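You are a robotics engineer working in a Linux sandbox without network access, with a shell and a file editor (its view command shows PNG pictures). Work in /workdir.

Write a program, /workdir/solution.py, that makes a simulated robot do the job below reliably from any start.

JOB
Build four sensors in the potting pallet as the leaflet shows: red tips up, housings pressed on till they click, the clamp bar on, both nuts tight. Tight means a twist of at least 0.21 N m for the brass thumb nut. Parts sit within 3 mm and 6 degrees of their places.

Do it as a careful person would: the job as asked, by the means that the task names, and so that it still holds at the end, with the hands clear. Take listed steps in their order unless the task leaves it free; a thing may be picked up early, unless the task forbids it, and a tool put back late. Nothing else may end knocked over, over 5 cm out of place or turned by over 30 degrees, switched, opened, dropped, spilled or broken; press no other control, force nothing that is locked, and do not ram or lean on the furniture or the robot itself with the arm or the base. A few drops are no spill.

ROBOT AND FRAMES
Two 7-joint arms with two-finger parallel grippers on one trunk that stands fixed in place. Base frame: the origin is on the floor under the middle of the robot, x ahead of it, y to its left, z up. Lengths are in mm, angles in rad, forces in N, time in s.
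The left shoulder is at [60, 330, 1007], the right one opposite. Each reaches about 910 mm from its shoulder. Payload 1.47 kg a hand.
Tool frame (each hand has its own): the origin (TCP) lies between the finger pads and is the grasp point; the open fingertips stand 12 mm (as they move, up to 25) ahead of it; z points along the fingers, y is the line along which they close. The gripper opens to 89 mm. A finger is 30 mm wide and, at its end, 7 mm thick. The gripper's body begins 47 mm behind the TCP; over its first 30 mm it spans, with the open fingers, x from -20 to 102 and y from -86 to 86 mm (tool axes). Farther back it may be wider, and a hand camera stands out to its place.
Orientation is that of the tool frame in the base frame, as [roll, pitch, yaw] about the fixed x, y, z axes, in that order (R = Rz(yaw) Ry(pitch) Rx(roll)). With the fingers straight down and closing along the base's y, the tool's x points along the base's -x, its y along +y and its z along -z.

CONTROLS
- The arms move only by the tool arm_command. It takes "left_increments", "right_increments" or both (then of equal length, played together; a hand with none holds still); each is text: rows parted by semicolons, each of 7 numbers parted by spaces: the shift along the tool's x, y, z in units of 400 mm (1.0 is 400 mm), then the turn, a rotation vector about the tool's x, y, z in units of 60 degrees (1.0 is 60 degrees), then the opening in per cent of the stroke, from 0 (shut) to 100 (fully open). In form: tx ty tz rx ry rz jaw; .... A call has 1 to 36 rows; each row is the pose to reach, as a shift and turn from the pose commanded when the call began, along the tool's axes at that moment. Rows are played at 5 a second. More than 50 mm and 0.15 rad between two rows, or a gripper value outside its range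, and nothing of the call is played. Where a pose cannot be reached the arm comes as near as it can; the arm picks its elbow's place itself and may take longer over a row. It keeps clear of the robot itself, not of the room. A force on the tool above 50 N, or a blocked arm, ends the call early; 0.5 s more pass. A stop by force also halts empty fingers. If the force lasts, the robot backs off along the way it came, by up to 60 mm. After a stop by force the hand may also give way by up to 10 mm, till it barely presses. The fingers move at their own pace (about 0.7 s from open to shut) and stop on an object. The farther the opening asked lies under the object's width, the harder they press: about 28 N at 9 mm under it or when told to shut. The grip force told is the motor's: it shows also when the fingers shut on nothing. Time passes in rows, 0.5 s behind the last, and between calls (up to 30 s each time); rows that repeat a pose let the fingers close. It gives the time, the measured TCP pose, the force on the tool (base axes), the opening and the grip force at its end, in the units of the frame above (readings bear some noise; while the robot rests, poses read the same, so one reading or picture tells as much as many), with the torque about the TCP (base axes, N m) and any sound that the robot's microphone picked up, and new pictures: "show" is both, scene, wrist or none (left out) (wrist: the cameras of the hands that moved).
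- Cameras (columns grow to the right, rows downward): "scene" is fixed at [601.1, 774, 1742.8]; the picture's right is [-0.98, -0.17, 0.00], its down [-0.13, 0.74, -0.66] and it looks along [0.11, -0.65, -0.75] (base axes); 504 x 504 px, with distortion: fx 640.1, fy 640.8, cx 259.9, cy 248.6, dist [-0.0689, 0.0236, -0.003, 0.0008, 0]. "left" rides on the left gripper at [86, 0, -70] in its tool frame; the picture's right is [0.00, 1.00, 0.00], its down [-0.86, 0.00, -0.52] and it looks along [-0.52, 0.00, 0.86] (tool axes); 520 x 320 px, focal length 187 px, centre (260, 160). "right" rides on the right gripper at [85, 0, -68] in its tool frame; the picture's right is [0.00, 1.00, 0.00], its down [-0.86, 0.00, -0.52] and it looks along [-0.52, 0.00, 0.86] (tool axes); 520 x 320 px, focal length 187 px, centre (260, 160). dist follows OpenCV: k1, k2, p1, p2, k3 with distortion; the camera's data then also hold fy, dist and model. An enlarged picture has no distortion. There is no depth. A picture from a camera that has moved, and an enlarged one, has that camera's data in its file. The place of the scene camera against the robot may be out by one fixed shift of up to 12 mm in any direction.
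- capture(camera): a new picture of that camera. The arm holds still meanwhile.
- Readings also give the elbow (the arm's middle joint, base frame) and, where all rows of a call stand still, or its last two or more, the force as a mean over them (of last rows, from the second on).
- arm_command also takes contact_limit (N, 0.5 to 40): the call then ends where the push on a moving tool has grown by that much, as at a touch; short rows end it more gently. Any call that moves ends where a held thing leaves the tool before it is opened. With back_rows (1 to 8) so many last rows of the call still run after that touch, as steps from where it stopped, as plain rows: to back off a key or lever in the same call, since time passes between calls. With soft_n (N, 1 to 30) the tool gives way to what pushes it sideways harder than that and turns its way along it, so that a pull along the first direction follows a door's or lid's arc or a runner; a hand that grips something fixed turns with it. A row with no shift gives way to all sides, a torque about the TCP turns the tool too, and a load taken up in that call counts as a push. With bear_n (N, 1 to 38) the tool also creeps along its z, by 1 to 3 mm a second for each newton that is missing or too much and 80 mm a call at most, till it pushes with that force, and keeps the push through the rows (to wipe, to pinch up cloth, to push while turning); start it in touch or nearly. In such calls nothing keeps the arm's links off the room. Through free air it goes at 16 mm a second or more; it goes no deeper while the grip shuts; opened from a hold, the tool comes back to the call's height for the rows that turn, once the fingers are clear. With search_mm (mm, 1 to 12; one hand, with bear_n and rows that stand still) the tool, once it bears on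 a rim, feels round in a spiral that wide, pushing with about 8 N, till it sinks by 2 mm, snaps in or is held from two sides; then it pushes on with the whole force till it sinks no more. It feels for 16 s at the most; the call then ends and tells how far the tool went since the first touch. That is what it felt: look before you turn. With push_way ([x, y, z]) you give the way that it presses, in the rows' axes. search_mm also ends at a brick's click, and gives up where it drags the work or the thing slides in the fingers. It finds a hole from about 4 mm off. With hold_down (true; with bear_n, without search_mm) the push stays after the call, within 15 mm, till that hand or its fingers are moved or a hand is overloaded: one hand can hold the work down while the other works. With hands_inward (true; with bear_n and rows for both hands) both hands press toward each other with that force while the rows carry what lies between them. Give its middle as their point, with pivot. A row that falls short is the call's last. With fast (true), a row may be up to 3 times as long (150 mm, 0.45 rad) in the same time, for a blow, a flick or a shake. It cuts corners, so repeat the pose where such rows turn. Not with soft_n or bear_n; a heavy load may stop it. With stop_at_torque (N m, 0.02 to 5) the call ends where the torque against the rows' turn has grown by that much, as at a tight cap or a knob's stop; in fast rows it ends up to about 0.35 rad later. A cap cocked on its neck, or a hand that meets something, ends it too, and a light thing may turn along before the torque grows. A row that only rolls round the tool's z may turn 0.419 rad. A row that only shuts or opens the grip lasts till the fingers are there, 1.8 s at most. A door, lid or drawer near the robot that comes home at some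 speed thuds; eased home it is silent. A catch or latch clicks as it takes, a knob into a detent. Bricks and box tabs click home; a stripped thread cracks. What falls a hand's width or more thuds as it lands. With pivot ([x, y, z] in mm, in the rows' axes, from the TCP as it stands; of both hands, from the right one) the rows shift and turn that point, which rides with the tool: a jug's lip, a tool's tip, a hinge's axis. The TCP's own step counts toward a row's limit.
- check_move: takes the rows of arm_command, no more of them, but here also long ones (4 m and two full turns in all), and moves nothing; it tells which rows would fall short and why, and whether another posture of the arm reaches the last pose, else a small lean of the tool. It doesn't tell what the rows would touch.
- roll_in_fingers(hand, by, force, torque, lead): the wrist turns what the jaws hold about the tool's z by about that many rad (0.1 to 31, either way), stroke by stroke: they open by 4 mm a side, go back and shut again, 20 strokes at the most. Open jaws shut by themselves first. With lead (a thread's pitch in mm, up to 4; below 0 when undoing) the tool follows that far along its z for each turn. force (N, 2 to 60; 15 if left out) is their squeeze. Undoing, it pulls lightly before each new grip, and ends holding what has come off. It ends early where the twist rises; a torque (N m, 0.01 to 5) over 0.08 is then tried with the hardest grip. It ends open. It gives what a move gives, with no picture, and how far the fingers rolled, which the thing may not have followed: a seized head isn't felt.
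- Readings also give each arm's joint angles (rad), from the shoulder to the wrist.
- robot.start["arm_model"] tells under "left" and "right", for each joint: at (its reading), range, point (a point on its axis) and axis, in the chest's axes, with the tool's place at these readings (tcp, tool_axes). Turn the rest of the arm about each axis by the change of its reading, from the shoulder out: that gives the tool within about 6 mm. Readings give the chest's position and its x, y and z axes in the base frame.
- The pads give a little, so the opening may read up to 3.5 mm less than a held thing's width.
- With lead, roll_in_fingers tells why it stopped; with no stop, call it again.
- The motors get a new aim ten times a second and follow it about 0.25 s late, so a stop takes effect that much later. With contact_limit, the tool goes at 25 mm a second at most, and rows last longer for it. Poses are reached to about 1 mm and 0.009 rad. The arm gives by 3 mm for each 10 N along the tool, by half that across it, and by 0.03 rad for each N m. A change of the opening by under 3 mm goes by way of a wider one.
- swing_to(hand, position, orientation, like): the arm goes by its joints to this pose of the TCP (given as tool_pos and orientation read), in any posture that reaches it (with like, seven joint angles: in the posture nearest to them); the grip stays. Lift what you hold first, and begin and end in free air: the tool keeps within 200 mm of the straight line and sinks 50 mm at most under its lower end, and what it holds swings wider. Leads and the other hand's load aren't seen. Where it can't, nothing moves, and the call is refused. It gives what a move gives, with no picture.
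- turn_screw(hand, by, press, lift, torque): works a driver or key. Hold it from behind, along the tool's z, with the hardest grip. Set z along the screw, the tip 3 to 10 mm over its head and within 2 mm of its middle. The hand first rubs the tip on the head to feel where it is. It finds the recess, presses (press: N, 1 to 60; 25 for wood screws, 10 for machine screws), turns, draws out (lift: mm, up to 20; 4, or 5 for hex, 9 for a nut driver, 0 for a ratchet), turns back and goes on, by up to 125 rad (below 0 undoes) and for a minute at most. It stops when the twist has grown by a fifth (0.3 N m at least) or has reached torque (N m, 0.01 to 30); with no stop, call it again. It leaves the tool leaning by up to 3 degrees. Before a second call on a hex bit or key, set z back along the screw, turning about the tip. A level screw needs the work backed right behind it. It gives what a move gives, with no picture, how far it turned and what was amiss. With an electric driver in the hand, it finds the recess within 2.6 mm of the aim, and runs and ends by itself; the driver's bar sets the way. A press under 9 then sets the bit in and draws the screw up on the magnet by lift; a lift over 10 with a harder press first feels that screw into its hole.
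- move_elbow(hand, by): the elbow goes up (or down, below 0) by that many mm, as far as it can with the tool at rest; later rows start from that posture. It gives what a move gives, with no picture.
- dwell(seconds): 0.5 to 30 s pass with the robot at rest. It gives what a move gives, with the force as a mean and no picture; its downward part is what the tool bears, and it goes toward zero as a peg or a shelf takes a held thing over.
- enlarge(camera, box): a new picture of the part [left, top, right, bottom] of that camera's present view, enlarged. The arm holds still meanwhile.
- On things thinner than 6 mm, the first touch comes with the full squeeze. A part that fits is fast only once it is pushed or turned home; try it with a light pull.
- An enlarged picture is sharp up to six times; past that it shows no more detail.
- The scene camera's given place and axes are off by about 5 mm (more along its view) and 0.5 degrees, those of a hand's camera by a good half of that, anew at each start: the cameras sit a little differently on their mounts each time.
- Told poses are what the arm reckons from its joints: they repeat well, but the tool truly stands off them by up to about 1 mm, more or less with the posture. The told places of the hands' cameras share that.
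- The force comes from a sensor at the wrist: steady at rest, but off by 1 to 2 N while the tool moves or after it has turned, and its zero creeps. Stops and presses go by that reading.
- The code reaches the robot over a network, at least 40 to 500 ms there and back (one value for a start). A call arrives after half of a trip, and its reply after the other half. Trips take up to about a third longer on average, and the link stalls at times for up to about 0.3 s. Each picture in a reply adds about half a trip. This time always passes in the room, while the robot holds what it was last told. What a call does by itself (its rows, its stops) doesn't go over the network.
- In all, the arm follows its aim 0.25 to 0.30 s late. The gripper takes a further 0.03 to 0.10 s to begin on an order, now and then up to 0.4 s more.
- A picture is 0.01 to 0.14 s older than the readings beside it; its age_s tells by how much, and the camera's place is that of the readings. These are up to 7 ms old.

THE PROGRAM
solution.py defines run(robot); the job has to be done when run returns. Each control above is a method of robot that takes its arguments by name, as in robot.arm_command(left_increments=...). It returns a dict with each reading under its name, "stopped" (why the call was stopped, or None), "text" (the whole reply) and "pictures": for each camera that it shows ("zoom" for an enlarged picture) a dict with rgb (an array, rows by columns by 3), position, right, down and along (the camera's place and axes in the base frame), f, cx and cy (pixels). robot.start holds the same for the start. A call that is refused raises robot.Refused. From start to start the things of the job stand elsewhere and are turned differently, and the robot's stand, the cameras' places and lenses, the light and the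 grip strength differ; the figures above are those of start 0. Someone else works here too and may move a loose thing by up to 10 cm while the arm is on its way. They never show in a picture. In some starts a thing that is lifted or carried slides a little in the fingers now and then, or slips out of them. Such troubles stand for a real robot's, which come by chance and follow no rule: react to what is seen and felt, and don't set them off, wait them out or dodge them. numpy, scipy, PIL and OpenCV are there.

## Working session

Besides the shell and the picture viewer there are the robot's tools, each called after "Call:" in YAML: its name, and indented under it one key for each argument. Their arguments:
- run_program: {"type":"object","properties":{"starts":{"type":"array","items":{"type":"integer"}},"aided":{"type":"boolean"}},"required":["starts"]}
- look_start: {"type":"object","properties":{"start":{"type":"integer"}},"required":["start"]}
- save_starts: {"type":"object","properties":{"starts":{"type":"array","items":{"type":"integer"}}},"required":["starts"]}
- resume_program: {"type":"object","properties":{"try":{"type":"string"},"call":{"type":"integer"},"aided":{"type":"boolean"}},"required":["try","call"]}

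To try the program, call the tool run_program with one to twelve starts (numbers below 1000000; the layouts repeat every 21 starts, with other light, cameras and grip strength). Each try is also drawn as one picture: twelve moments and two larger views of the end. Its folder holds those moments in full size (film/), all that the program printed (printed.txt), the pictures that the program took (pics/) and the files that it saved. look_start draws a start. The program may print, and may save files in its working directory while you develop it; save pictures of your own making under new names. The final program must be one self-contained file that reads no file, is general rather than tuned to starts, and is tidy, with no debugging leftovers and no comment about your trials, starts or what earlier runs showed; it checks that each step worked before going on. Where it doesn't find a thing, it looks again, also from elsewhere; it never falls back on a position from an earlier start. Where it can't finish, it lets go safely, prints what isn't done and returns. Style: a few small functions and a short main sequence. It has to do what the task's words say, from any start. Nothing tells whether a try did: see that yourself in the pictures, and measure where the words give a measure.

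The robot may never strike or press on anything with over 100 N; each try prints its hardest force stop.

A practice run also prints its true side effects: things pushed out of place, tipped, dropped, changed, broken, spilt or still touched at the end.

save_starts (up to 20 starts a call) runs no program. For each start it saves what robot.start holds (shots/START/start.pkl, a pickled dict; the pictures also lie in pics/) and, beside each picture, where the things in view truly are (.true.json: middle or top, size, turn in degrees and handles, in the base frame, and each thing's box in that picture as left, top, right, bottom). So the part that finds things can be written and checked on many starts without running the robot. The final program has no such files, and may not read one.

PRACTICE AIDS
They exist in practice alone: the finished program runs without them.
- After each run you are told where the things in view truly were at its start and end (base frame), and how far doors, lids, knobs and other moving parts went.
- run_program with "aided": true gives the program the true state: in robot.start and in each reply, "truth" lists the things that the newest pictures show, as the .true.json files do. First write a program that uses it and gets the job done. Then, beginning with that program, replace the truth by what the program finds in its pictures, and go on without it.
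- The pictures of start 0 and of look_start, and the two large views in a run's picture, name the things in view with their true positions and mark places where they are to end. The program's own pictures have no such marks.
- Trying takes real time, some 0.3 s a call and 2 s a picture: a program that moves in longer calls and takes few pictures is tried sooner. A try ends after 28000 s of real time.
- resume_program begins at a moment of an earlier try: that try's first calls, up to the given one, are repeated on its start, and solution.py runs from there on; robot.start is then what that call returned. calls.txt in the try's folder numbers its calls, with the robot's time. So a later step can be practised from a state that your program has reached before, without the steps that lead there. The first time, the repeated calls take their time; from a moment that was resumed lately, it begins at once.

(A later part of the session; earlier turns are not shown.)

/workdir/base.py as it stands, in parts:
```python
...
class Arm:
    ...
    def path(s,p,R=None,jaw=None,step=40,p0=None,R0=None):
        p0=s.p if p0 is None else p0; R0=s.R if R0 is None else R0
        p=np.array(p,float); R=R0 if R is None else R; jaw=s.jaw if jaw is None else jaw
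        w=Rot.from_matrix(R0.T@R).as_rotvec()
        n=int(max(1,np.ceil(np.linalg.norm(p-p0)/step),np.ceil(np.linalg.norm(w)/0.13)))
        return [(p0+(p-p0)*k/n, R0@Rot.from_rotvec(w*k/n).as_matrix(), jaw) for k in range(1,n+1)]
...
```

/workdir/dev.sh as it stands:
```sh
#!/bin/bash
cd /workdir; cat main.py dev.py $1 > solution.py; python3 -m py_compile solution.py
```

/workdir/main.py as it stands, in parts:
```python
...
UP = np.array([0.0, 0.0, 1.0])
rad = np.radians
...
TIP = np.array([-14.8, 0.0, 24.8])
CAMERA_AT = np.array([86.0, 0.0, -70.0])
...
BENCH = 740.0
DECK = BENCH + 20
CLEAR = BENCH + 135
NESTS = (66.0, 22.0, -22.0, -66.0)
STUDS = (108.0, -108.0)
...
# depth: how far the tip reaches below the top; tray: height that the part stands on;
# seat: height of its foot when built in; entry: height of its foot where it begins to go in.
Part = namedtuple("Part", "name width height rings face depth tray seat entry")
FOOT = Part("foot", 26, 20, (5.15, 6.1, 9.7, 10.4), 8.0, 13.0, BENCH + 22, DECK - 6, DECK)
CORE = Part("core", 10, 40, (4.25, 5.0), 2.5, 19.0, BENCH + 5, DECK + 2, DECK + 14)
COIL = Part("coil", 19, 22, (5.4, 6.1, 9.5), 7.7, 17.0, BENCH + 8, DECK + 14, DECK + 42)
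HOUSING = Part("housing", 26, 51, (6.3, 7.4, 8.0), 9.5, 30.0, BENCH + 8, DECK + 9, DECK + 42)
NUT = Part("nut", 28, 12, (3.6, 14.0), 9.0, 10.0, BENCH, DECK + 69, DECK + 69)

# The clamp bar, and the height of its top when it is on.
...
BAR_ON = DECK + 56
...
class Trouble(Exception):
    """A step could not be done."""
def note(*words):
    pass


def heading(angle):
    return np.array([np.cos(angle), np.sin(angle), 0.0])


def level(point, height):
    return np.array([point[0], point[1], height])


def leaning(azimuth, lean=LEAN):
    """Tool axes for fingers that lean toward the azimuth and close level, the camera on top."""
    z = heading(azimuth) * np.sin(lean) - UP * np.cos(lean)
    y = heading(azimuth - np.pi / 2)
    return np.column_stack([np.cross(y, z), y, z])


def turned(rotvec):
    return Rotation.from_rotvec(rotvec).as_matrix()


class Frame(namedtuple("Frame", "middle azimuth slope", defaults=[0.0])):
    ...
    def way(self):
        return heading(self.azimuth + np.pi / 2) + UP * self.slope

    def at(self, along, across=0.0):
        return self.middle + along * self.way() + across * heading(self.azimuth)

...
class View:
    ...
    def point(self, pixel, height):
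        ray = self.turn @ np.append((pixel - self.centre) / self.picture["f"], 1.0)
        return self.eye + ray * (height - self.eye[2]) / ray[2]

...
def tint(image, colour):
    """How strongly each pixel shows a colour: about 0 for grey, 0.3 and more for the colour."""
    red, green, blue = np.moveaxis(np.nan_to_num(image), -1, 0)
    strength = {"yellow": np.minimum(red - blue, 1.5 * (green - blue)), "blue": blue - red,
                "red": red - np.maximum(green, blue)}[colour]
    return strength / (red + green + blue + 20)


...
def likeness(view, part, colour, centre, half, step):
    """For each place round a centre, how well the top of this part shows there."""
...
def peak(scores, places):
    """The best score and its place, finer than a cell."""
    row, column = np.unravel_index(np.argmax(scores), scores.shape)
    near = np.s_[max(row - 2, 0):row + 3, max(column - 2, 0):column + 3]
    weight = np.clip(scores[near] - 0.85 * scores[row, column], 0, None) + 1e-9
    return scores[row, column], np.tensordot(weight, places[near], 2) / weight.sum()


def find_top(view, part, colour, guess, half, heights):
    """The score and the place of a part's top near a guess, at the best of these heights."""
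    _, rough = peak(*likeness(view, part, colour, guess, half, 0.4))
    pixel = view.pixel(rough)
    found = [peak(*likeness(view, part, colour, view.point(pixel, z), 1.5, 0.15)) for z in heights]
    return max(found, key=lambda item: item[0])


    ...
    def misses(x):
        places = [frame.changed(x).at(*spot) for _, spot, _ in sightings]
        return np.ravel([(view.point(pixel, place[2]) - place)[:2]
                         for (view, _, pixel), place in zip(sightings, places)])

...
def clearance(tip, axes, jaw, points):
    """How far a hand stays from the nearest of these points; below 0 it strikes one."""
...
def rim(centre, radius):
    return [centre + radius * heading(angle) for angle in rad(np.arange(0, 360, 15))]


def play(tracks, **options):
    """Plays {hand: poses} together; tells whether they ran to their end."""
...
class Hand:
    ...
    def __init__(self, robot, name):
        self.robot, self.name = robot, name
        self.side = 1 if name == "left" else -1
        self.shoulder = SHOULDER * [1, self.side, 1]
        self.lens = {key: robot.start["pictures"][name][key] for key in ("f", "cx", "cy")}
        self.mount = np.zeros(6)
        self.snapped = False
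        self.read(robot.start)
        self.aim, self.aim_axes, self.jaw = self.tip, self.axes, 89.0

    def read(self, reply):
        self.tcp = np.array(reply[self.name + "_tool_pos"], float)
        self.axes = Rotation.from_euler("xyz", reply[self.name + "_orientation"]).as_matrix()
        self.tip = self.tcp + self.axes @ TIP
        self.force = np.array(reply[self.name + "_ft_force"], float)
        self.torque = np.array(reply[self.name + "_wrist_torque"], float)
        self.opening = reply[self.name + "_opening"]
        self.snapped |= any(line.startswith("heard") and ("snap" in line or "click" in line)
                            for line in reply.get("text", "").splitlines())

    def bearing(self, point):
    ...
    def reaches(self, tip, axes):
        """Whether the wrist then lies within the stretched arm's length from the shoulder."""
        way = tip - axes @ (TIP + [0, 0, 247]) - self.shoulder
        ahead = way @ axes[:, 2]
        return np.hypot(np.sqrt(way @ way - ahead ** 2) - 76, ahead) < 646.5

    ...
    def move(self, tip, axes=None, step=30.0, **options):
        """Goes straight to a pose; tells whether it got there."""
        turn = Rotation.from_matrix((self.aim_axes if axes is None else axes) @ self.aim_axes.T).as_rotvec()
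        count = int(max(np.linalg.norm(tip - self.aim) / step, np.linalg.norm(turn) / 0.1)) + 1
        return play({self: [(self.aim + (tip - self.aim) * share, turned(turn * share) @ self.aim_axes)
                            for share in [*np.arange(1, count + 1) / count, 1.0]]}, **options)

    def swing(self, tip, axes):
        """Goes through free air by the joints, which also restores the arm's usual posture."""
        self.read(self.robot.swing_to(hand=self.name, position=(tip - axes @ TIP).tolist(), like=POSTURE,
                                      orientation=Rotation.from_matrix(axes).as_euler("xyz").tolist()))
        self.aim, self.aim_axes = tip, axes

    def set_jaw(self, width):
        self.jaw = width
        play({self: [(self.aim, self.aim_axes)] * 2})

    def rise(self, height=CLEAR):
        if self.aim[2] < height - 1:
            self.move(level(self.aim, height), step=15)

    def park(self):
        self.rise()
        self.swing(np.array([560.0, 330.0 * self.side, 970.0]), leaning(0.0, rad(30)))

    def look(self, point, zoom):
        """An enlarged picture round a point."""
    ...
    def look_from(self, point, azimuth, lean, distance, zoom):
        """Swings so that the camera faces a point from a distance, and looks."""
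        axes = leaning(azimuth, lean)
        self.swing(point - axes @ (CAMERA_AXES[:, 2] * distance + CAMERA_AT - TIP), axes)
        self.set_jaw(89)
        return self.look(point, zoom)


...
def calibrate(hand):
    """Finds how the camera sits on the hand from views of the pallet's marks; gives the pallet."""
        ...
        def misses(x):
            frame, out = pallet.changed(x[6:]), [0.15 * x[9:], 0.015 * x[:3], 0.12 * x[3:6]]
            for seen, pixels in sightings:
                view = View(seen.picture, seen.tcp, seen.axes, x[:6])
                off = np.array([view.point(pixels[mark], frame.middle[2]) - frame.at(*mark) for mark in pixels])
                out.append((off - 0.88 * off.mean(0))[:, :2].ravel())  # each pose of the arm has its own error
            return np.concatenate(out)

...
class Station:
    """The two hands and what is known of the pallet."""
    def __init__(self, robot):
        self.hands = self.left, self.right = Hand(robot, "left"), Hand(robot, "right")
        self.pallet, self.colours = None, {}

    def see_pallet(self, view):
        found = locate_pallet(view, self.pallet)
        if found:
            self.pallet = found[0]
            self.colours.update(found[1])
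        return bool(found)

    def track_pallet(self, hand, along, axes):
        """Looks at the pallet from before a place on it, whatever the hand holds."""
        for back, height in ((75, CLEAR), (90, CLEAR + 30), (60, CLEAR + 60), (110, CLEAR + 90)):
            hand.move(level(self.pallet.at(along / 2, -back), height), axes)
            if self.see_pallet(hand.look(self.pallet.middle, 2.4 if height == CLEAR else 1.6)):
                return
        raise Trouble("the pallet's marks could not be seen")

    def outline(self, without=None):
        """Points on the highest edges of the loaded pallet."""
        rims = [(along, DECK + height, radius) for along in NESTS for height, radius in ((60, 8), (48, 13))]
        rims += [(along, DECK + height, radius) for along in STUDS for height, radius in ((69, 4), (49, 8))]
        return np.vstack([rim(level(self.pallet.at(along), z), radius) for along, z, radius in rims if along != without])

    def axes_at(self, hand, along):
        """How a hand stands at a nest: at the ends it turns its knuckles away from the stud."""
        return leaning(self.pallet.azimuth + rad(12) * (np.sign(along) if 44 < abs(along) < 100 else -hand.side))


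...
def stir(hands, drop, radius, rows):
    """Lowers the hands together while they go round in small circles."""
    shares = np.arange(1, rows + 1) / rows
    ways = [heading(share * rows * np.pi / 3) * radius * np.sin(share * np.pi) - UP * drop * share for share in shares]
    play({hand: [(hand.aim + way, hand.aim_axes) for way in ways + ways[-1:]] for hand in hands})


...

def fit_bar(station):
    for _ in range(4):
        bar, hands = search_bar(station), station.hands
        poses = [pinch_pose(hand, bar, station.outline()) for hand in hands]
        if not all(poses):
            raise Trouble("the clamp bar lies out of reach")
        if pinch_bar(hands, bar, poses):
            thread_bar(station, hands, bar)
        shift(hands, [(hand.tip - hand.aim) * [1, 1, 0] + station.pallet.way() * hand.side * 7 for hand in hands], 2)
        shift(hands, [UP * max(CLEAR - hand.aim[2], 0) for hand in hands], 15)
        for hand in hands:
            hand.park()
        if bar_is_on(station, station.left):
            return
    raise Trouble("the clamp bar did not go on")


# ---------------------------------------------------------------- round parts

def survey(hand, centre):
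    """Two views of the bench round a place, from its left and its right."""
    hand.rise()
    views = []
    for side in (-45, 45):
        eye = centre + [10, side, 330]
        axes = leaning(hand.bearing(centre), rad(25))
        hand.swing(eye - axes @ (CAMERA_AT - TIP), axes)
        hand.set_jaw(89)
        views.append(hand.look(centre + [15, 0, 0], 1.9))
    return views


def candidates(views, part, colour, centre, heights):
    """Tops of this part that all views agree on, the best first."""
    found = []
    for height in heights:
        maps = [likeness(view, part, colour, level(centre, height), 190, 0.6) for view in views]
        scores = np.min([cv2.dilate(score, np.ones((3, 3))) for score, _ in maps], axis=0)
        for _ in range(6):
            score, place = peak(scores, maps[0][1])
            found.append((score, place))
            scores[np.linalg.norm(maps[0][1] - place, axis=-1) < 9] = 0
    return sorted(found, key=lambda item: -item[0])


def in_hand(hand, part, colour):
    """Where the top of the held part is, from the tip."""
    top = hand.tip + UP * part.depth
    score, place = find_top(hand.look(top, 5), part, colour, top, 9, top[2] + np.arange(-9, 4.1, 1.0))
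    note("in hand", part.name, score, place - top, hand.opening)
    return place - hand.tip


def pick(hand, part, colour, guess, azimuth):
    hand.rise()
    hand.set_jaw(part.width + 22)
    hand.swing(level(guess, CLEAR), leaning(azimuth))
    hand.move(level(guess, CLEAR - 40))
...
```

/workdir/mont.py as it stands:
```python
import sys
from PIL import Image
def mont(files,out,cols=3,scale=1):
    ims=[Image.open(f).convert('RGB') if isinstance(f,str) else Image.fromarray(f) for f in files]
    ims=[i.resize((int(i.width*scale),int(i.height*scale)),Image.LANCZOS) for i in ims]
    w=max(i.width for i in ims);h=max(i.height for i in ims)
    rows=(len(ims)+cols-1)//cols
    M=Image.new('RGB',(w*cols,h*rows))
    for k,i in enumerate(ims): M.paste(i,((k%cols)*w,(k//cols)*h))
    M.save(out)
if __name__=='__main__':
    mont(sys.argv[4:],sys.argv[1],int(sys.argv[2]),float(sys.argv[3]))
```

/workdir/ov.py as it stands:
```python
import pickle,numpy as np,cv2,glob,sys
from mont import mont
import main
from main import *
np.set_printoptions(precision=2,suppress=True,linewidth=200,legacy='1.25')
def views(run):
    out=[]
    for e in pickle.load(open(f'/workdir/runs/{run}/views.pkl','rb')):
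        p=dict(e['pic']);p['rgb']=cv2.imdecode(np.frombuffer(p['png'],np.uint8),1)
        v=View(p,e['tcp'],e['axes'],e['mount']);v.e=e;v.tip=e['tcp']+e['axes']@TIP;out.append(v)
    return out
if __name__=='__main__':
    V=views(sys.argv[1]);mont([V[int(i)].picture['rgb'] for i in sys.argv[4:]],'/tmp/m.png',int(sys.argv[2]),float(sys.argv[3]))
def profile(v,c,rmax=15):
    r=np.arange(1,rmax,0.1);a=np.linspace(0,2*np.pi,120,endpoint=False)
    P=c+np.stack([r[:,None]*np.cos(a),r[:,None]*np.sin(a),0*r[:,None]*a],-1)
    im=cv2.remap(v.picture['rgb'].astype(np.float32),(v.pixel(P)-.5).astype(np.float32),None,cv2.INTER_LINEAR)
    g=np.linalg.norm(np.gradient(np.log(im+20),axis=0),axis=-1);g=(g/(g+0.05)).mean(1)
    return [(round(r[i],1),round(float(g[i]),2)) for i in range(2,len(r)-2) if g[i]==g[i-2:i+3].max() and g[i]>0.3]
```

View /tmp/m.png

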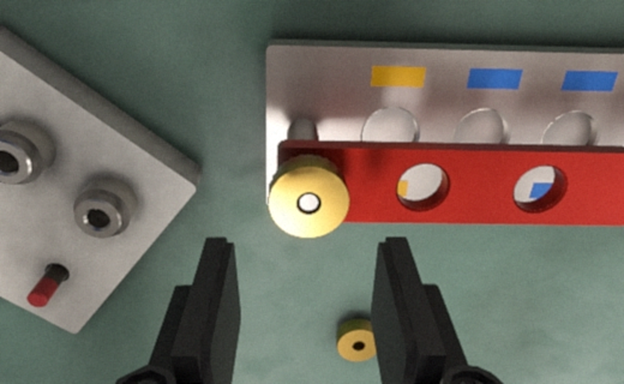

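```bash
cd /workdir
grep -n "def press" -A16 main_v1.py; grep -E "in hand|lowered|inserted|pressed|gripped|snap|press" runs/010_start1/log.txt | sed -E 's/^\[[^]]*\] //' | cut -c1-120 | awk 'NR<=8 || (NR>=17 && NR<=24) || (NR>=33 && NR<=40) || (NR>=49 && NR<=72)'; nproc
```

```text
429:def press(hand, newtons):
430-    zero = hand.force
431-    for goal in np.arange(8, newtons + 1, 4):
432-        lack = UP * goal - (hand.force - zero)
433-        hand.move(hand.aim - lack * [0.35, 0.35, 0.6], step=2)
434-        note("press", goal, hand.force - zero, hand.tip)
435-        if "click" in hand.reply["text"]:
436-            break
437-    hand.move(hand.tip, step=5)
438-
439-
440-def insert(station, hand, part, colour, along):
441-    station.track_pallet(hand, along, station.axes_at(hand, along))
442-    nest = station.pallet.at(along)
443-    below = part.height - part.depth
444-    hand.move(level(nest, CLEAR))
445-    hand.move(level(nest, part.entry + below + 8), step=15)
gripped True 26.10 [  0.09  -0.15 -12.53] [-0.2  0.4  0.1]
in hand foot 0.61 [-0.11  0.18 -1.  ] 26.10
lowered True [-0.25 -0.29 -0.51] [ 0.1  0.4 -0.2]
inserted [ 0.38 -0.66 -0.58] 0.42 [-0.9  0.9  5.4]
gripped False 0.00 [-0.14 -0.11 -0.63] [-0.3  0.6  0.3]
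in hand foot 0.07 [-5.19  7.56 -6.  ] 0.00
lowered True [-0.28 -0.04 -6.39] [ 0.  -0.3  0. ]
inserted [ 0.12  0.46 -9.89] -3.89 [-0.4  1.   2.8]
gripped True 10.10 [ -0.25  -0.08 -18.7 ] [-0.5  0.1  0.1]
in hand core 0.00 [-11.   -10.88  -9.  ] 10.10
lowered True [ 1.01 -0.18 -1.95] [-0.9  1.1  7.5]
inserted [ 3.32 -0.31 -2.29] 6.71 [ 0.8  1.1 11.1]
gripped True 10.10 [  0.31   0.41 -19.18] [ 0.2 -0.4 -0.2]
in hand core 0.27 [-0.04 -0.79 -7.  ] 10.10
lowered True [ 0.12 -0.4  -7.09] [-0.2  0.2  0. ]
inserted [  0.02  -0.4  -11.49] -4.49 [-0.2  0.6  0.2]
gripped True 18.70 [  0.42  -0.21 -17.  ] [ 0.3 -0.1  0. ]
in hand coil 0.64 [-0.34  0.19  1.  ] 18.70
lowered True [-0.16 -0.21  1.26] [-0.3  0.1  0.1]
inserted [0.83 0.55 1.11] 0.11 [-1.8 -0.9  5.8]
gripped True 18.70 [  0.1   0.2 -17. ] [-0.1  0.1  0.2]
in hand coil 0.63 [0.18 0.37 1.  ] 18.70
lowered True [0.05 0.3  1.07] [0.4 0.1 0.1]
inserted [0.83 0.39 1.02] 0.02 [-0.7 -0.3  5.6]
gripped True 26.10 [ -0.06  -0.17 -30.12] [-0.2  0.   0.2]
in hand housing 0.61 [-0.81  0.16 -6.  ] 26.10
lowered True [ 0.23  0.34 -4.8 ] [ 0.2 -0.3  1.9]
  >> arm_command heard: snap
inserted [-0.07  0.34 -5.8 ] 0.20 [-1.9 -2.   6.3]
press 8 [-2.5 -2.2  5.6] [748.35  84.76 789.12]
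press 12 [-2.6 -1.7  8. ] [748.31  84.87 789.05]
press 16 [-2.9 -2.5 12.2] [748.56  84.9  789.01]
press 20 [-2.4 -1.6 16.3] [748.67  85.01 788.88]
press 24 [-3.  -1.4 19.4] [749.14  85.31 788.35]
press 28 [ 2.   1.2 13.9] [749.01  85.11 778.44]
press 32 [ 2.1  0.7 15.9] [749.84  85.54 769.05]
press 36 [ 0.3 -1.3 23. ] [751.73  86.13 764.34]
pressed [  4.28   1.87 -29.98]
gripped True 25.70 [ -0.19  -0.35 -28.9 ] [ 0.3 -0.2  2.7]
in hand housing 0.57 [-1.04 -0.06 -8.  ] 25.70
  >> arm_command heard: snap
lowered True [ 0.63  0.36 -6.49] [ 0.  -0.3  2.8]
inserted [ 0.64  0.46 -6.66] 1.34 [-1.4 -1.2  7.6]
press 8 [-3.9 -2.3  5.8] [751.79  41.25 790.34]
press 12 [-1.9 -1.7  8.5] [751.58  41.19 790.2 ]
press 16 [-2.6 -1.8 11.9] [751.53  41.27 789.84]
press 20 [-3.2 -2.3 16.2] [752.28  41.63 789.82]
press 24 [-3.1 -2.1 19.5] [752.39  41.45 789.36]
2
```

```bash
cd /workdir && cp main.py main_v2.py && python3 - <<'E'
s = open('main.py').read()
i = s.index('# ---------------------------------------------------------------- round parts')
s = s[:i] + '''# ---------------------------------------------------------------- round parts

Loose = namedtuple("Loose", "score part colour top")


def loose_parts(views, centre):
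    """The standing parts whose tops all these views agree on, the plainest first."""
    found = []
    for part, colour in KINDS:
        for ground in sorted({part.tray, *GROUNDS}):
            maps = [likeness(view, part, colour, level(centre, ground + part.height), 200, 0.6) for view in views]
            scores = np.min([cv2.dilate(score, np.ones((3, 3))) for score, _ in maps], axis=0) / part.plain
            scores *= 1.0 if ground == part.tray else 0.9
            while scores.max() > 0.5:
                score, top = peak(scores, maps[0][1])
                found.append(Loose(score, part, colour, top))
                scores[np.linalg.norm(maps[0][1] - top, axis=-1) < 9] = 0
    parts = []
    for item in sorted(found, key=lambda item: -item.score):
        if all(np.linalg.norm((item.top - other.top)[:2]) > 12 for other in parts):
            parts.append(item)
    return parts


def survey(station, area):
    """Looks at an area of the bench from its left and its right, and lists the parts in it."""
    centre = level(area, DECK)
    hand, views = station.hand_for(centre), []
    hand.set_jaw(89)
    for side in (-45, 45):
        axes = leaning(hand.bearing(centre), rad(25))
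        hand.swing(centre + [10, side, 330] - axes @ (CAMERA_AT - TIP), axes)
        views.append(hand.look(centre + [15, 0, 0], 1.9))
    parts = [item for item in loose_parts(views, centre) if not station.is_built_in(item.top)]
    note("survey", area, *[f"{i.part.name[:3]}{i.colour[0]}:{i.score:.2f}@{i.top[0]:.0f},{i.top[1]:.0f},{i.top[2] - i.part.height:.0f}" for i in parts])
    return parts


def find_loose(station, part, colour):
    """The likeliest loose part of a kind, and the things that lie round it."""
    for _ in range(2):
        for area in sorted(AREAS, key=lambda area: abs(area[1] - part.home)):
            if area not in station.seen:
                station.seen[area] = survey(station, area)
            parts = station.seen[area]
            ranked = [(item.score - 0.25 * sum(np.linalg.norm(item.top - miss) < 5 for miss in station.misses), index)
                      for index, item in enumerate(parts) if (item.part, item.colour) == (part, colour)]
            if ranked and max(ranked)[0] > 0.55:
                return parts.pop(max(ranked)[1]), parts
        station.seen.clear()
    raise Trouble(f"no loose {colour} {part.name} was found")


def clearest_azimuth(hand, part, top, obstacles):
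    tip, bearing = top - UP * part.depth, hand.bearing(top)

    def merit(azimuth):
        room = clearance(tip, leaning(azimuth), part.width + 10, obstacles)
        return min(room, 6) - 3 * abs(azimuth - bearing) - 50 * (not hand.reaches(tip, leaning(azimuth)))

    return max(bearing + rad(np.arange(-50, 51, 5)), key=merit)


def pick(hand, part, colour, guess, azimuth):
    """Takes a standing part after a close look at it; tells whether the hand has it."""
    hand.rise()
    hand.set_jaw(part.width + 22)
    hand.swing(level(guess, CLEAR), leaning(azimuth))
    hand.move(level(guess, max(guess[2] + 35, CLEAR - 40)), contact_limit=8)
    score, top = find_top(hand.look(guess, 5), part, colour, guess, 14, [guess[2]])
    note("pick", part.name, colour, score, top, top - guess, np.degrees(azimuth - hand.bearing(guess)))
    if score > 0.3:
        hand.jaw = part.width + 10
        hand.move(level(top, hand.aim[2]))
        if hand.move(top - UP * part.depth, step=5, contact_limit=6):
            hand.set_jaw(0)
            note("gripped", hand.opening, hand.tip - top, hand.force, hand.squeeze)
            if hand.holds(part):
                hand.source = hand.aim, hand.aim_axes
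                hand.move(hand.aim + UP * 24, step=6)
                hand.rise()
                return hand.holds(part)
            hand.set_jaw(max(part.width, hand.opening) + 10)
    hand.rise()
    return False


def fetch(station, part, colour, hand=None):
    """Finds a loose part and takes it; gives the hand that holds it."""
    for _ in range(6):
        item, others = find_loose(station, part, colour)
        taker = station.only(hand) if hand else station.hand_for(item.top)
        obstacles = [station.outline()] + [rim(other.top, other.part.width / 2) for other in others]
        azimuth = clearest_azimuth(taker, part, item.top, np.vstack(obstacles))
        if pick(taker, part, colour, item.top, azimuth):
            return taker
        note("MISSED")
        station.misses.append(item.top)
        station.seen.clear()
    raise Trouble(f"a {colour} {part.name} could not be picked up")


def put_back(hand):
    """Sets what the hand holds down where it came from."""
    if hand.jaw == 0 and hand.opening > 5:
        tip, axes = hand.source
        hand.rise()
        hand.swing(level(tip, CLEAR), axes)
        hand.move(tip - UP, step=4, contact_limit=4)
        hand.release()


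def hover(station, hand, part, colour, along, azimuth):
    """Centres the held part over a place on the pallet; gives how far its top is over the tip, or None."""
    station.track_pallet(hand, along, leaning(azimuth))
    place, height = station.pallet.at(along), part.entry + part.height - part.depth + 14
    hand.move(level(place, CLEAR))
    hand.move(level(place, height), step=15)
    if not hand.holds(part):
        return None
    top = hand.tip + UP * part.depth
    score, seen = find_top(hand.look(top, 5), part, colour, top, 12, top[2] + np.arange(-12, 6.1))
    note("in hand", part.name, score, seen - top, hand.opening)
    if score < 0.25:
        return None
    hand.move(level(place - (seen - top), height))
    return seen[2] - hand.tip[2]


def lower(hand, height, slack):
    """Lowers the held part and presses it home; tells whether the tip came to rest at this height."""
    zero = hand.force
    if not hand.move(level(hand.aim, height), step=2, contact_limit=6) and hand.tip[2] > height + slack:
        note("JAM", hand.tip[2] - height, hand.force - zero)
        stir([hand], 4, 2.0, 24)
        if not hand.move(level(hand.aim, height), step=2, contact_limit=6) and hand.tip[2] > height + slack:
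            return False
    for _ in range(4):
        hand.move(hand.aim - UP * 4, step=1.5)
        note("lowered", hand.tip[2] - height, hand.force - zero, hand.snapped)
        if (hand.force - zero)[2] > 4:
            return hand.tip[2] < height + slack
    return False


def click(hand):
    """Presses a housing on, harder by degrees, till it is heard to snap."""
    for _ in range(4):
        if not hand.snapped:
            hand.move(hand.aim - UP * 1.5, step=1.5)
            note("harder", hand.tip[2], hand.force, hand.snapped)
    return hand.snapped


def insert(station, hand, part, colour, along):
    """Sets the held part into its nest and lets go; tells whether it went home."""
    for swerve in rad([0, 8, -8]):
        hand.snapped = False
        depth = hover(station, hand, part, colour, along, station.azimuth_at(hand, along) + swerve)
        if depth is None:
            break
        if lower(hand, part.seat + part.height - depth, 3.5) and (part is not HOUSING or click(hand)):
            hand.release()
            return True
        hand.move(level(hand.aim, part.entry + part.height), step=4)
        hand.rise()
    put_back(hand)
    return False


def seen_at(station, hand, part, colour, along, heights):
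    """Where a part's top shows on the pallet, seen aslant, or None."""
    station.track_pallet(hand, along, hand.aim_axes)
    top = level(station.pallet.at(along), np.mean(heights))
    view = hand.look(top, 5)
    score, place = max((peak(*likeness(view, part, colour, level(top, z), 2.0, 0.2)) for z in heights),
                       key=lambda item: item[0])
    note("seen", part.name, score, place - top)
    return place if score > 0.25 else None


def build_in(station, part, along):
    colour = {FOOT: "grey", CORE: "red"}.get(part) or station.colours[along]
    for _ in range(4):
        hand = fetch(station, part, colour)
        if insert(station, hand, part, colour, along):
            if seen_at(station, hand, part, colour, along, [part.seat + part.height]) is not None:
                return
        note("AGAIN")
        station.seen.clear()
    raise Trouble(f"the {part.name} did not go in")


# ---------------------------------------------------------------- the nuts

def turn(hand, stud, angle, **options):
    """Turns the hand about a stud, following its thread."""
    count = int(abs(angle) / 0.14) + 1
    angles = angle * np.array([*np.arange(1, count + 1) / count, 1.0, 1.0])
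    return play({hand: [(stud + turned(UP * a) @ (hand.aim - stud) + UP * a * PITCH / (2 * np.pi),
                         turned(UP * a) @ hand.aim_axes) for a in angles]}, **options)


def twist(hand, stud):
    """The torque about the stud that opposes tightening, in N m."""
    return (hand.torque + np.cross((hand.tcp - stud) / 1000, hand.force))[2]


def start_nut(station, hand, along):
    """Sets a nut on a stud and gives it its first turn."""
    for _ in range(4):
        fetch(station, NUT, "yellow", hand)
        for swerve in rad([25, 35, 15]):
            stud = station.pallet.at(along)
            depth = hover(station, hand, NUT, "yellow", along, hand.bearing(stud) + swerve)
            if depth is None:
                break
            if lower(hand, NUT.seat + NUT.height - depth, 3.5):
                hand.move(hand.aim + UP * 1.5)
                turn(hand, station.pallet.at(along), -rad(65))
                hand.release()
                return
            hand.rise()
        put_back(hand)
        station.seen.clear()
    raise Trouble("a nut did not go onto its stud")


def reach_nut(station, hand, along):
    """Puts the open fingers round a nut, as upright as the arm's reach allows; gives the room to turn."""
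    station.track_pallet(hand, along, leaning(hand.bearing(station.pallet.at(along))))
    stud = level(station.pallet.at(along), BAR_ON + 1.5)
    for lean, half in rad([(20, 60), (25, 50), (32, 40), (45, 30)]):
        poses = [(stud - heading(azimuth) * 4.7 / np.tan(lean), leaning(azimuth, lean))
                 for azimuth in hand.bearing(stud) + np.array([half, -half])]
        if all(hand.reaches(tip + UP * 10, axes) for tip, axes in poses):
            hand.jaw = NUT.width + 10
            hand.move(level(poses[0][0], CLEAR - 20), poses[0][1])
            if hand.move(poses[0][0], step=5, contact_limit=8):
                return 2 * half
    raise Trouble("the fingers could not get round a nut")


def run_down(hand, stud, stroke):
    """Turns a nut down stroke by stroke; tells whether it came to bear."""
    start = hand.aim, hand.aim_axes
    for _ in range(int(8 * 2 * np.pi / stroke)):
        hand.set_jaw(0)
        if not hand.holds(NUT):
            hand.set_jaw(NUT.width + 10)
            return False
        free = turn(hand, stud, -stroke, stop_at_torque=0.18)
        note("stroke", free, hand.opening, hand.tip - hand.aim, hand.force, twist(hand, stud))
        hand.set_jaw(NUT.width + 10)
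        turn(hand, stud, Rotation.from_matrix(start[1] @ hand.aim_axes.T).as_rotvec()[2])
        hand.move(*start)
        if not free:
            return True
    return False


def wring(hand, stud):
    """Turns a nut on in small steps till it is tight; gives the greatest twist that it bore at rest."""
    turn(hand, stud, -rad(20))
    zero, twists = twist(hand, stud), [0.0]
    hand.set_jaw(0)
    while len(twists) < 26 and max(twists) < TIGHT + 0.08:
        turn(hand, stud, -rad(1.5))
        twists.append(twist(hand, stud) - zero)
    note("wring", zero, np.array(twists), hand.opening, hand.squeeze)
    hand.set_jaw(NUT.width + 10)
    return max(twists)


def fit_nut(station, along):
    hand = station.hand_for(UP * 0 + [0, along, 0])
    for _ in range(3):
        start_nut(station, hand, along)
        if seen_at(station, hand, NUT, "yellow", along, NUT.seat + NUT.height + np.arange(-6, 7.0)) is not None:
            stroke = reach_nut(station, hand, along)
            run_down(hand, station.pallet.at(along), stroke)
            hand.rise()
            return
        station.seen.clear()
    raise Trouble("a nut did not stay on its stud")


def tighten_nut(station, along):
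    hand, best = station.hand_for([0, along, 0]), 0.0
    for _ in range(4):
        stroke = reach_nut(station, hand, along)
        if run_down(hand, station.pallet.at(along), stroke):
            best = max(best, wring(hand, station.pallet.at(along)))
        hand.rise()
        if best > TIGHT + 0.06:
            break
    low = seen_at(station, hand, NUT, "yellow", along, BAR_ON + NUT.height + np.arange(-6, 9.0))
    print(f"nut tightened to {best:.2f} N m")
    if best < TIGHT or low is None:
        raise Trouble(f"a nut bore only {best:.2f} N m")


# ---------------------------------------------------------------- the job

def set_up(station):
    for hand in station.hands:
        hand.park()
    for hand in station.hands:
        station.pallet = calibrate(hand)
    for hand in station.hands:
        if len(station.colours) < len(NESTS):
            station.see_pallet(hand.look_from(station.pallet.middle, station.pallet.azimuth, rad(30), 270, 2.2))
            hand.park()
    if len(station.colours) < len(NESTS):
        raise Trouble("the colours of the nests could not be read")


def run(robot):
    station = Station(robot)
    steps = [("finding the pallet", set_up)]
    steps += [(f"{part.name} {number}", build_in, part, along)
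              for part in (FOOT, CORE, COIL, HOUSING) for number, along in enumerate(NESTS, 1)]
    steps += [("clamp bar", fit_bar)]
    steps += [(f"{verb} nut {number}", step, along) for verb, step in (("fitting", fit_nut), ("tightening", tighten_nut))
              for number, along in enumerate(STUDS, 1)]
    try:
        while steps:
            note("STEP", steps[0][0])
            steps[0][1](station, *steps[0][2:])
            steps.pop(0)
        print("Done.")
    except (Trouble, robot.Refused) as trouble:
        print(f"Stopped: {trouble}. Not done: {', '.join(step[0] for step in steps)}.")
    for hand in station.hands:
        put_back(hand)
        hand.park()
'''
s = s.replace('''# seat: height of its foot when built in; entry: height of its foot where it begins to go in.
Part = namedtuple("Part", "name width height rings face depth tray seat entry")
FOOT = Part("foot", 26, 20, (5.15, 6.1, 9.7, 10.4), 8.0, 13.0, BENCH + 22, DECK - 6, DECK)
CORE = Part("core", 10, 40, (4.25, 5.0), 2.5, 19.0, BENCH + 5, DECK + 2, DECK + 14)
COIL = Part("coil", 19, 22, (5.4, 6.1, 9.5), 7.7, 17.0, BENCH + 8, DECK + 14, DECK + 42)
HOUSING = Part("housing", 26, 51, (6.3, 7.4, 8.0), 9.5, 30.0, BENCH + 8, DECK + 9, DECK + 42)
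NUT = Part("nut", 28, 12, (3.6, 14.0), 9.0, 10.0, BENCH, DECK + 69, DECK + 69)
''', '''# seat: height of its foot when built in; entry: height of its foot where it begins to go in;
# plain: how well its top shows from afar; home: the side on which it is looked for first.
Part = namedtuple("Part", "name width height rings face depth tray seat entry plain home")
FOOT = Part("foot", 26, 20, (5.15, 6.1, 9.7, 10.4), 8.0, 13.0, BENCH + 22, DECK - 6, DECK, 0.42, 285)
CORE = Part("core", 10, 40, (4.25, 5.0), 2.5, 19.0, BENCH + 5, DECK + 2, DECK + 14, 0.55, 285)
COIL = Part("coil", 19, 22, (5.4, 6.1, 9.5), 7.7, 17.0, BENCH + 8, DECK + 14, DECK + 42, 0.65, -285)
HOUSING = Part("housing", 26, 51, (6.3, 7.4, 8.0), 9.5, 30.0, BENCH + 8, DECK + 9, DECK + 42, 0.42, -285)
NUT = Part("nut", 28, 12, (3.6, 14.0), 9.0, 10.0, BENCH, DECK + 63, DECK + 69, 0.65, 0)
KINDS = [(FOOT, "grey"), (CORE, "red"), (NUT, "yellow")]
KINDS += [(part, colour) for part in (COIL, HOUSING) for colour in ("yellow", "blue")]
GROUNDS = (BENCH, BENCH + 8, BENCH + 22)
AREAS = ((680, 285), (610, 0), (680, -285))
PITCH = 1.25
TIGHT = 0.21
''')
s = s.replace('''        self.snapped = False
        self.read(robot.start)
        self.aim, self.aim_axes, self.jaw = self.tip, self.axes, 89.0
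''', '''        self.snapped = self.parked = False
        self.read(robot.start)
        self.aim, self.aim_axes, self.jaw = self.tip, self.axes, 89.0
        self.source = None
''')
s = s.replace('''        self.opening = reply[self.name + "_opening"]
''', '''        self.opening = reply[self.name + "_opening"]
        self.squeeze = reply[self.name + "_finger_force"]
        self.parked = False
''')
s = s.replace('''    def rise(self, height=CLEAR):
        if self.aim[2] < height - 1:
            self.move(level(self.aim, height), step=15)

    def park(self):
        self.rise()
        self.swing(np.array([560.0, 330.0 * self.side, 970.0]), leaning(0.0, rad(30)))
''', '''    def holds(self, part):
        return abs(self.opening - part.width + 0.7) < 2.5

    def release(self):
        """Stops pressing, lets go and rises."""
        self.move(level(self.aim, self.tip[2]), step=5)
        self.set_jaw(self.opening + 9)
        self.rise()

    def rise(self):
        if self.aim[2] < CLEAR - 1:
            self.move(level(self.aim, CLEAR), step=15)

    def park(self):
        if not self.parked:
            self.rise()
            self.swing(np.array([560.0, 330.0 * self.side, 970.0]), leaning(0.0, rad(30)))
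            self.parked = True
''')
s = s.replace('''        self.pallet, self.colours = None, {}
''', '''        self.pallet, self.colours = None, {}
        self.seen, self.misses = {}, []

    def only(self, hand):
        """Gets the other hand out of this one's way."""
        self.hands[hand is self.left].park()
        hand.rise()
        return hand

    def hand_for(self, point):
        return self.only(self.left if point[1] >= 0 else self.right)

    def is_built_in(self, top):
        return any(np.linalg.norm((self.pallet.at(along) - top)[:2]) < 12 for along in NESTS + STUDS)
''')
s = s.replace('''    def outline(self, without=None):
        """Points on the highest edges of the loaded pallet."""
''', '''    def outline(self):
        """Points on the upper edges of the loaded pallet."""
''')
s = s.replace('''        return np.vstack([rim(level(self.pallet.at(along), z), radius) for along, z, radius in rims if along != without])

    def axes_at(self, hand, along):
        """How a hand stands at a nest: at the ends it turns its knuckles away from the stud."""
        return leaning(self.pallet.azimuth + rad(12) * (np.sign(along) if 44 < abs(along) < 100 else -hand.side))
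''', '''        deck = [self.pallet.at(along, across) for along in range(-125, 126, 5) for across in range(-40, 41, 10)]
        return np.vstack([deck] + [rim(level(self.pallet.at(along), z), radius) for along, z, radius in rims])

    def azimuth_at(self, hand, along):
        """How a hand stands at a nest: at the ends it turns its knuckles away from the stud."""
        return self.pallet.azimuth + rad(12) * (np.sign(along) if abs(along) > 44 else -hand.side)
''')
s = s.replace("station.hand_for(UP * 0 + [0, along, 0])", "station.hand_for([0, along])").replace("station.hand_for([0, along, 0])", "station.hand_for([0, along])")
s = s.replace('''def fit_bar(station):
    for _ in range(4):
''', '''def fit_bar(station):
    for hand in station.hands:
        hand.park()
    for _ in range(4):
''')
open('main.py','w').write(s)
E
cat > /tmp/t.py <<'E'
import sys; sys.path.insert(0,'/workdir')
from ov import *
import time
V=views('010_start1')
idx=[i for i,v in enumerate(V) if v.e['by']=='survey']; print(idx)
for k in range(0,len(idx),2):
    vs=[V[idx[k]],V[idx[k+1]]]; t=time.time()
    c=vs[0].e['point']-[15,0,0]
    print(*[f"{i.part.name[:3]}{i.colour[0]}:{i.score:.2f}@{i.top[0]:.0f},{i.top[1]:.0f},{i.top[2] - i.part.height:.0f}" for i in loose_parts(vs,c)], time.time()-t)
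E
python3 /tmp/t.py
```

```text
[12, 13, 38, 39]
corr:1.14@709,323,745 foog:1.13@781,324,762 nuty:1.08@640,134,740 corr:1.06@735,358,745 corr:1.05@683,288,745 foog:1.01@756,288,762 corr:0.95@657,252,745 foog:0.92@704,218,762 foog:0.87@730,253,762 foog:0.60@743,96,762 corr:0.55@717,107,762 corr:0.53@766,109,762 nuty:0.51@610,91,762 7.92482328414917
corr:1.18@631,-223,740 corr:1.14@609,-259,740 houy:1.10@702,-211,740 coib:1.10@584,-296,748 houy:1.10@633,-327,740 coib:1.08@652,-183,748 houb:1.08@679,-251,748 houb:1.08@656,-288,748 7.999966144561768
```

```bash
cd /workdir && python3 - <<'E'
s = open('main.py').read()
s = s.replace('"red": red - np.maximum(green, blue)}[colour]', '"red": red - np.maximum(2 * green - blue, blue)}[colour]')
s = s.replace("1.0 if ground == part.tray else 0.9", "1.0 if ground == part.tray else 0.78")
open('main.py','w').write(s)
E
python3 /tmp/t.py; ./dev.sh
```

```text
[12, 13, 38, 39]
corr:1.14@709,323,745 foog:1.13@781,324,762 nuty:1.08@640,134,740 corr:1.06@735,358,745 corr:1.05@683,288,745 foog:1.01@756,288,762 corr:0.95@657,252,745 foog:0.92@704,218,762 foog:0.87@730,253,762 foog:0.60@743,96,762 8.202451467514038
coiy:1.10@606,-258,748 coib:1.10@584,-296,748 coiy:1.09@629,-221,748 coib:1.08@652,-183,748 houy:1.08@634,-325,748 houb:1.08@679,-251,748 houb:1.08@656,-288,748 houy:1.02@702,-214,748 8.171663045883179
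```

Call:
run_program:
  starts: [0,2,3,5]

```text
start 0: the program ran to its end; ended at 1452 s after 810 calls; force stops 0; side effects: none; picture: runs/017_start0/film.png
truly, at the start (base frame, mm): potting pallet middle [733.0, -1.0, 784.0], turned -99.0 degrees; sensor foot middle [738.0, 329.0, 772.0], turned -79.0 degrees; red-tipped core middle [681.0, 317.0, 765.0], turned -79.0 degrees; yellow coil middle [664.0, -269.0, 759.0], turned -61.0 degrees; sensor foot middle [747.0, 286.0, 772.0], turned -79.0 degrees; red-tipped core middle [690.0, 274.0, 765.0], turned -79.0 degrees; blue coil middle [642.0, -231.0, 759.0], turned -61.0 degrees; sensor foot middle [756.0, 243.0, 772.0], turned -79.0 degrees; red-tipped core middle [699.0, 231.0, 765.0], turned -79.0 degrees; blue coil middle [707.0, -346.0, 759.0], turned -61.0 degrees; sensor foot middle [764.0, 200.0, 772.0], turned -79.0 degrees; red-tipped core middle [708.0, 188.0, 765.0], turned -79.0 degrees; yellow coil middle [685.0, -307.0, 759.0], turned -61.0 degrees; clamp bar middle [866.0, 39.0, 756.0], turned -103.0 degrees; yellow sensor housing middle [757.0, -318.0, 773.0], turned -61.0 degrees; blue sensor housing middle [736.0, -279.0, 773.0], turned -61.0 degrees
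truly, at the end (base frame, mm): potting pallet middle [737.0, -3.0, 784.0], turned -96.0 degrees; sensor foot middle [730.0, -69.0, 764.0], turned -96.0 degrees; sensor foot middle [739.0, 18.0, 764.0], turned -51.0 degrees; red-tipped core middle [739.0, 18.0, 782.0], turned -91.0 degrees; sensor foot middle [735.0, -25.0, 764.0], turned -101.0 degrees; red-tipped core middle [744.0, 62.0, 782.0], turned -64.0 degrees; sensor foot middle [744.0, 62.0, 764.0], turned -100.0 degrees; red-tipped core middle [735.0, -25.0, 782.0], turned -84.0 degrees; clamp bar middle [737.0, -4.0, 811.0], turned -96.0 degrees; yellow sensor housing middle [744.0, 62.0, 794.0], turned -7.0 degrees; blue sensor housing middle [739.0, 18.0, 794.0], turned -109.0 degrees; blue sensor housing middle [735.0, -25.0, 794.0], turned -108.0 degrees; yellow sensor housing middle [730.0, -69.0, 794.0], turned -91.0 degrees; brass thumb nut middle [725.0, -111.0, 822.0], turned -107.0 degrees; brass thumb nut middle [748.0, 104.0, 822.0], turned -54.0 degrees; kit board middle [699.0, -275.0, 744.0], turned -61.0 degrees
nut tightened to 0.33 N m
nut tightened to 0.28 N m
Done.

start 2: the program ran to its end; ended at 835 s after 521 calls; force stops 0; side effects: none; picture: runs/017_start2/film.png
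truly, at the start (base frame, mm): potting pallet middle [735.0, -6.0, 784.0], turned -103.0 degrees; sensor foot middle [738.0, 356.0, 772.0], turned -79.0 degrees; red-tipped core middle [681.0, 345.0, 765.0], turned -79.0 degrees; yellow coil middle [659.0, -285.0, 759.0], turned -53.0 degrees; sensor foot middle [746.0, 313.0, 772.0], turned -79.0 degrees; red-tipped core middle [689.0, 301.0, 765.0], turned -79.0 degrees; blue coil middle [633.0, -250.0, 759.0], turned -53.0 degrees; sensor foot middle [755.0, 269.0, 772.0], turned -79.0 degrees; red-tipped core middle [698.0, 258.0, 765.0], turned -79.0 degrees; blue coil middle [712.0, -356.0, 759.0], turned -53.0 degrees; sensor foot middle [763.0, 226.0, 772.0], turned -79.0 degrees; red-tipped core middle [706.0, 215.0, 765.0], turned -79.0 degrees; yellow coil middle [686.0, -321.0, 759.0], turned -53.0 degrees; clamp bar middle [853.0, 38.0, 756.0], turned -87.0 degrees; yellow sensor housing middle [758.0, -321.0, 773.0], turned -53.0 degrees; blue sensor housing middle [732.0, -286.0, 773.0], turned -53.0 degrees
truly, at the end (base frame, mm): potting pallet middle [733.0, -18.0, 784.0], turned -99.0 degrees; sensor foot middle [737.0, 4.0, 764.0], turned -107.0 degrees; sensor foot middle [723.0, -83.0, 764.0], turned -114.0 degrees; sensor foot middle [730.0, -40.0, 764.0], turned -119.0 degrees; red-tipped core middle [737.0, 4.0, 782.0], turned -96.0 degrees; sensor foot middle [744.0, 47.0, 764.0], turned -37.0 degrees; red-tipped core middle [730.0, -40.0, 782.0], turned -93.0 degrees; clamp bar middle [732.0, -19.0, 811.0], turned -99.0 degrees; yellow sensor housing middle [744.0, 47.0, 794.0], turned -1.0 degrees; blue sensor housing middle [737.0, 4.0, 794.0], turned -4.0 degrees; blue sensor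 housing middle [730.0, -40.0, 794.0], turned -7.0 degrees; yellow sensor housing middle [723.0, -83.0, 794.0], turned -85.0 degrees; brass thumb nut middle [598.0, 40.0, 747.0], turned -102.0 degrees; brass thumb nut middle [620.0, -86.0, 747.0], turned -74.0 degrees; kit board middle [695.0, -286.0, 744.0], turned -53.0 degrees; kit board middle [721.0, 285.0, 751.0], turned -79.0 degrees
Stopped: the clamp bar was not found. Not done: clamp bar, fitting nut 1, fitting nut 2, tightening nut 1, tightening nut 2.

start 3: the program ran to its end; ended at 531 s after 332 calls; force stops 0; side effects: pot coil1 is still touched; picture: runs/017_start3/film.png
truly, at the start (base frame, mm): potting pallet middle [735.0, 17.0, 784.0], turned -102.0 degrees; sensor foot middle [774.0, 332.0, 772.0], turned -106.0 degrees; red-tipped core middle [719.0, 349.0, 765.0], turned -106.0 degrees; yellow coil middle [625.0, -253.0, 759.0], turned -61.0 degrees; sensor foot middle [762.0, 290.0, 772.0], turned -106.0 degrees; red-tipped core middle [706.0, 307.0, 765.0], turned -106.0 degrees; blue coil middle [604.0, -214.0, 759.0], turned -61.0 degrees; sensor foot middle [750.0, 248.0, 772.0], turned -106.0 degrees; red-tipped core middle [694.0, 264.0, 765.0], turned -106.0 degrees; blue coil middle [667.0, -330.0, 759.0], turned -61.0 degrees; sensor foot middle [737.0, 206.0, 772.0], turned -106.0 degrees; red-tipped core middle [681.0, 222.0, 765.0], turned -106.0 degrees; yellow coil middle [646.0, -292.0, 759.0], turned -61.0 degrees; clamp bar middle [878.0, -29.0, 756.0], turned -87.0 degrees; yellow sensor housing middle [718.0, -303.0, 773.0], turned -61.0 degrees; blue sensor housing middle [697.0, -264.0, 773.0], turned -61.0 degrees
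truly, at the end (base frame, mm): potting pallet middle [735.0, 16.0, 784.0], turned -102.0 degrees; sensor foot middle [740.0, 38.0, 764.0], turned -129.0 degrees; red-tipped core middle [730.0, -5.0, 782.0], turned -131.0 degrees; yellow coil middle [748.0, 80.0, 785.0], turned -74.0 degrees; sensor foot middle [748.0, 81.0, 764.0], turned -88.0 degrees; red-tipped core middle [748.0, 80.0, 782.0], turned -103.0 degrees; blue coil middle [656.0, 42.0, 882.0], turned -81.0 degrees; sensor foot middle [722.0, -48.0, 764.0], turned -124.0 degrees; red-tipped core middle [740.0, 38.0, 782.0], turned -124.0 degrees; blue coil middle [667.0, -330.0, 759.0], turned -61.0 degrees; sensor foot middle [730.0, -5.0, 764.0], turned -119.0 degrees; red-tipped core middle [722.0, -48.0, 782.0], turned -120.0 degrees; yellow coil middle [646.0, -292.0, 759.0], turned -61.0 degrees; clamp bar middle [878.0, -29.0, 756.0], turned -87.0 degrees; yellow sensor housing middle [718.0, -303.0, 773.0], turned -61.0 degrees; blue sensor housing middle [697.0, -264.0, 773.0], turned -61.0 degrees
Stopped: it found no way there; nothing moved. Not done: coil 2, coil 3, coil 4, housing 1, housing 2, housing 3, housing 4, clamp bar, fitting nut 1, fitting nut 2, tightening nut 1, tightening nut 2.
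^^^^^^^^^^^^^^^^^^^^^^^^^^^^^^^^^^^^^^^^^^
  File "solution.py", line 1016, in g
    r = f(**kw); _ST["calls"] += 1; _ST["clock"] = r.get("clock", _ST["clock"])
           ~~~~~~~~~~~~^^
Refused: it found no way there; nothing moved

start 5: the program ran to its end; ended at 1534 s after 833 calls; force stops 0; side effects: none; picture: runs/017_start5/film.png
truly, at the start (base frame, mm): potting pallet middle [752.0, 2.0, 784.0], turned -92.0 degrees; sensor foot middle [720.0, 327.0, 772.0], turned -75.0 degrees; red-tipped core middle [664.0, 312.0, 765.0], turned -75.0 degrees; yellow coil middle [654.0, -226.0, 759.0], turned -102.0 degrees; sensor foot middle [732.0, 285.0, 772.0], turned -75.0 degrees; red-tipped core middle [676.0, 269.0, 765.0], turned -75.0 degrees; blue coil middle [663.0, -183.0, 759.0], turned -102.0 degrees; sensor foot middle [744.0, 242.0, 772.0], turned -75.0 degrees; red-tipped core middle [688.0, 227.0, 765.0], turned -75.0 degrees; blue coil middle [636.0, -313.0, 759.0], turned -102.0 degrees; sensor foot middle [755.0, 200.0, 772.0], turned -75.0 degrees; red-tipped core middle [699.0, 184.0, 765.0], turned -75.0 degrees; yellow coil middle [645.0, -269.0, 759.0], turned -102.0 degrees; clamp bar middle [855.0, -32.0, 756.0], turned -87.0 degrees; yellow sensor housing middle [692.0, -324.0, 773.0], turned -102.0 degrees; blue sensor housing middle [702.0, -281.0, 773.0], turned -102.0 degrees
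truly, at the end (base frame, mm): potting pallet middle [751.0, 2.0, 784.0], turned -92.0 degrees; sensor foot middle [750.0, -20.0, 764.0], turned -89.0 degrees; red-tipped core middle [752.0, 24.0, 782.0], turned -87.0 degrees; sensor foot middle [752.0, 24.0, 764.0], turned -50.0 degrees; red-tipped core middle [753.0, 68.0, 782.0], turned -59.0 degrees; sensor foot middle [748.0, -64.0, 764.0], turned -81.0 degrees; red-tipped core middle [748.0, -64.0, 782.0], turned -79.0 degrees; sensor foot middle [753.0, 68.0, 764.0], turned -24.0 degrees; red-tipped core middle [750.0, -20.0, 782.0], turned -76.0 degrees; clamp bar middle [751.0, 1.0, 811.0], turned -92.0 degrees; yellow sensor housing middle [753.0, 68.0, 794.0], turned -132.0 degrees; blue sensor housing middle [752.0, 24.0, 794.0], turned -131.0 degrees; blue sensor housing middle [750.0, -20.0, 794.0], turned -130.0 degrees; yellow sensor housing middle [748.0, -64.0, 794.0], turned -127.0 degrees; brass thumb nut middle [754.0, 110.0, 822.0], turned -88.0 degrees; brass thumb nut middle [747.0, -106.0, 822.0], turned -89.0 degrees
nut tightened to 0.31 N m
nut tightened to 0.28 N m
Done.
```

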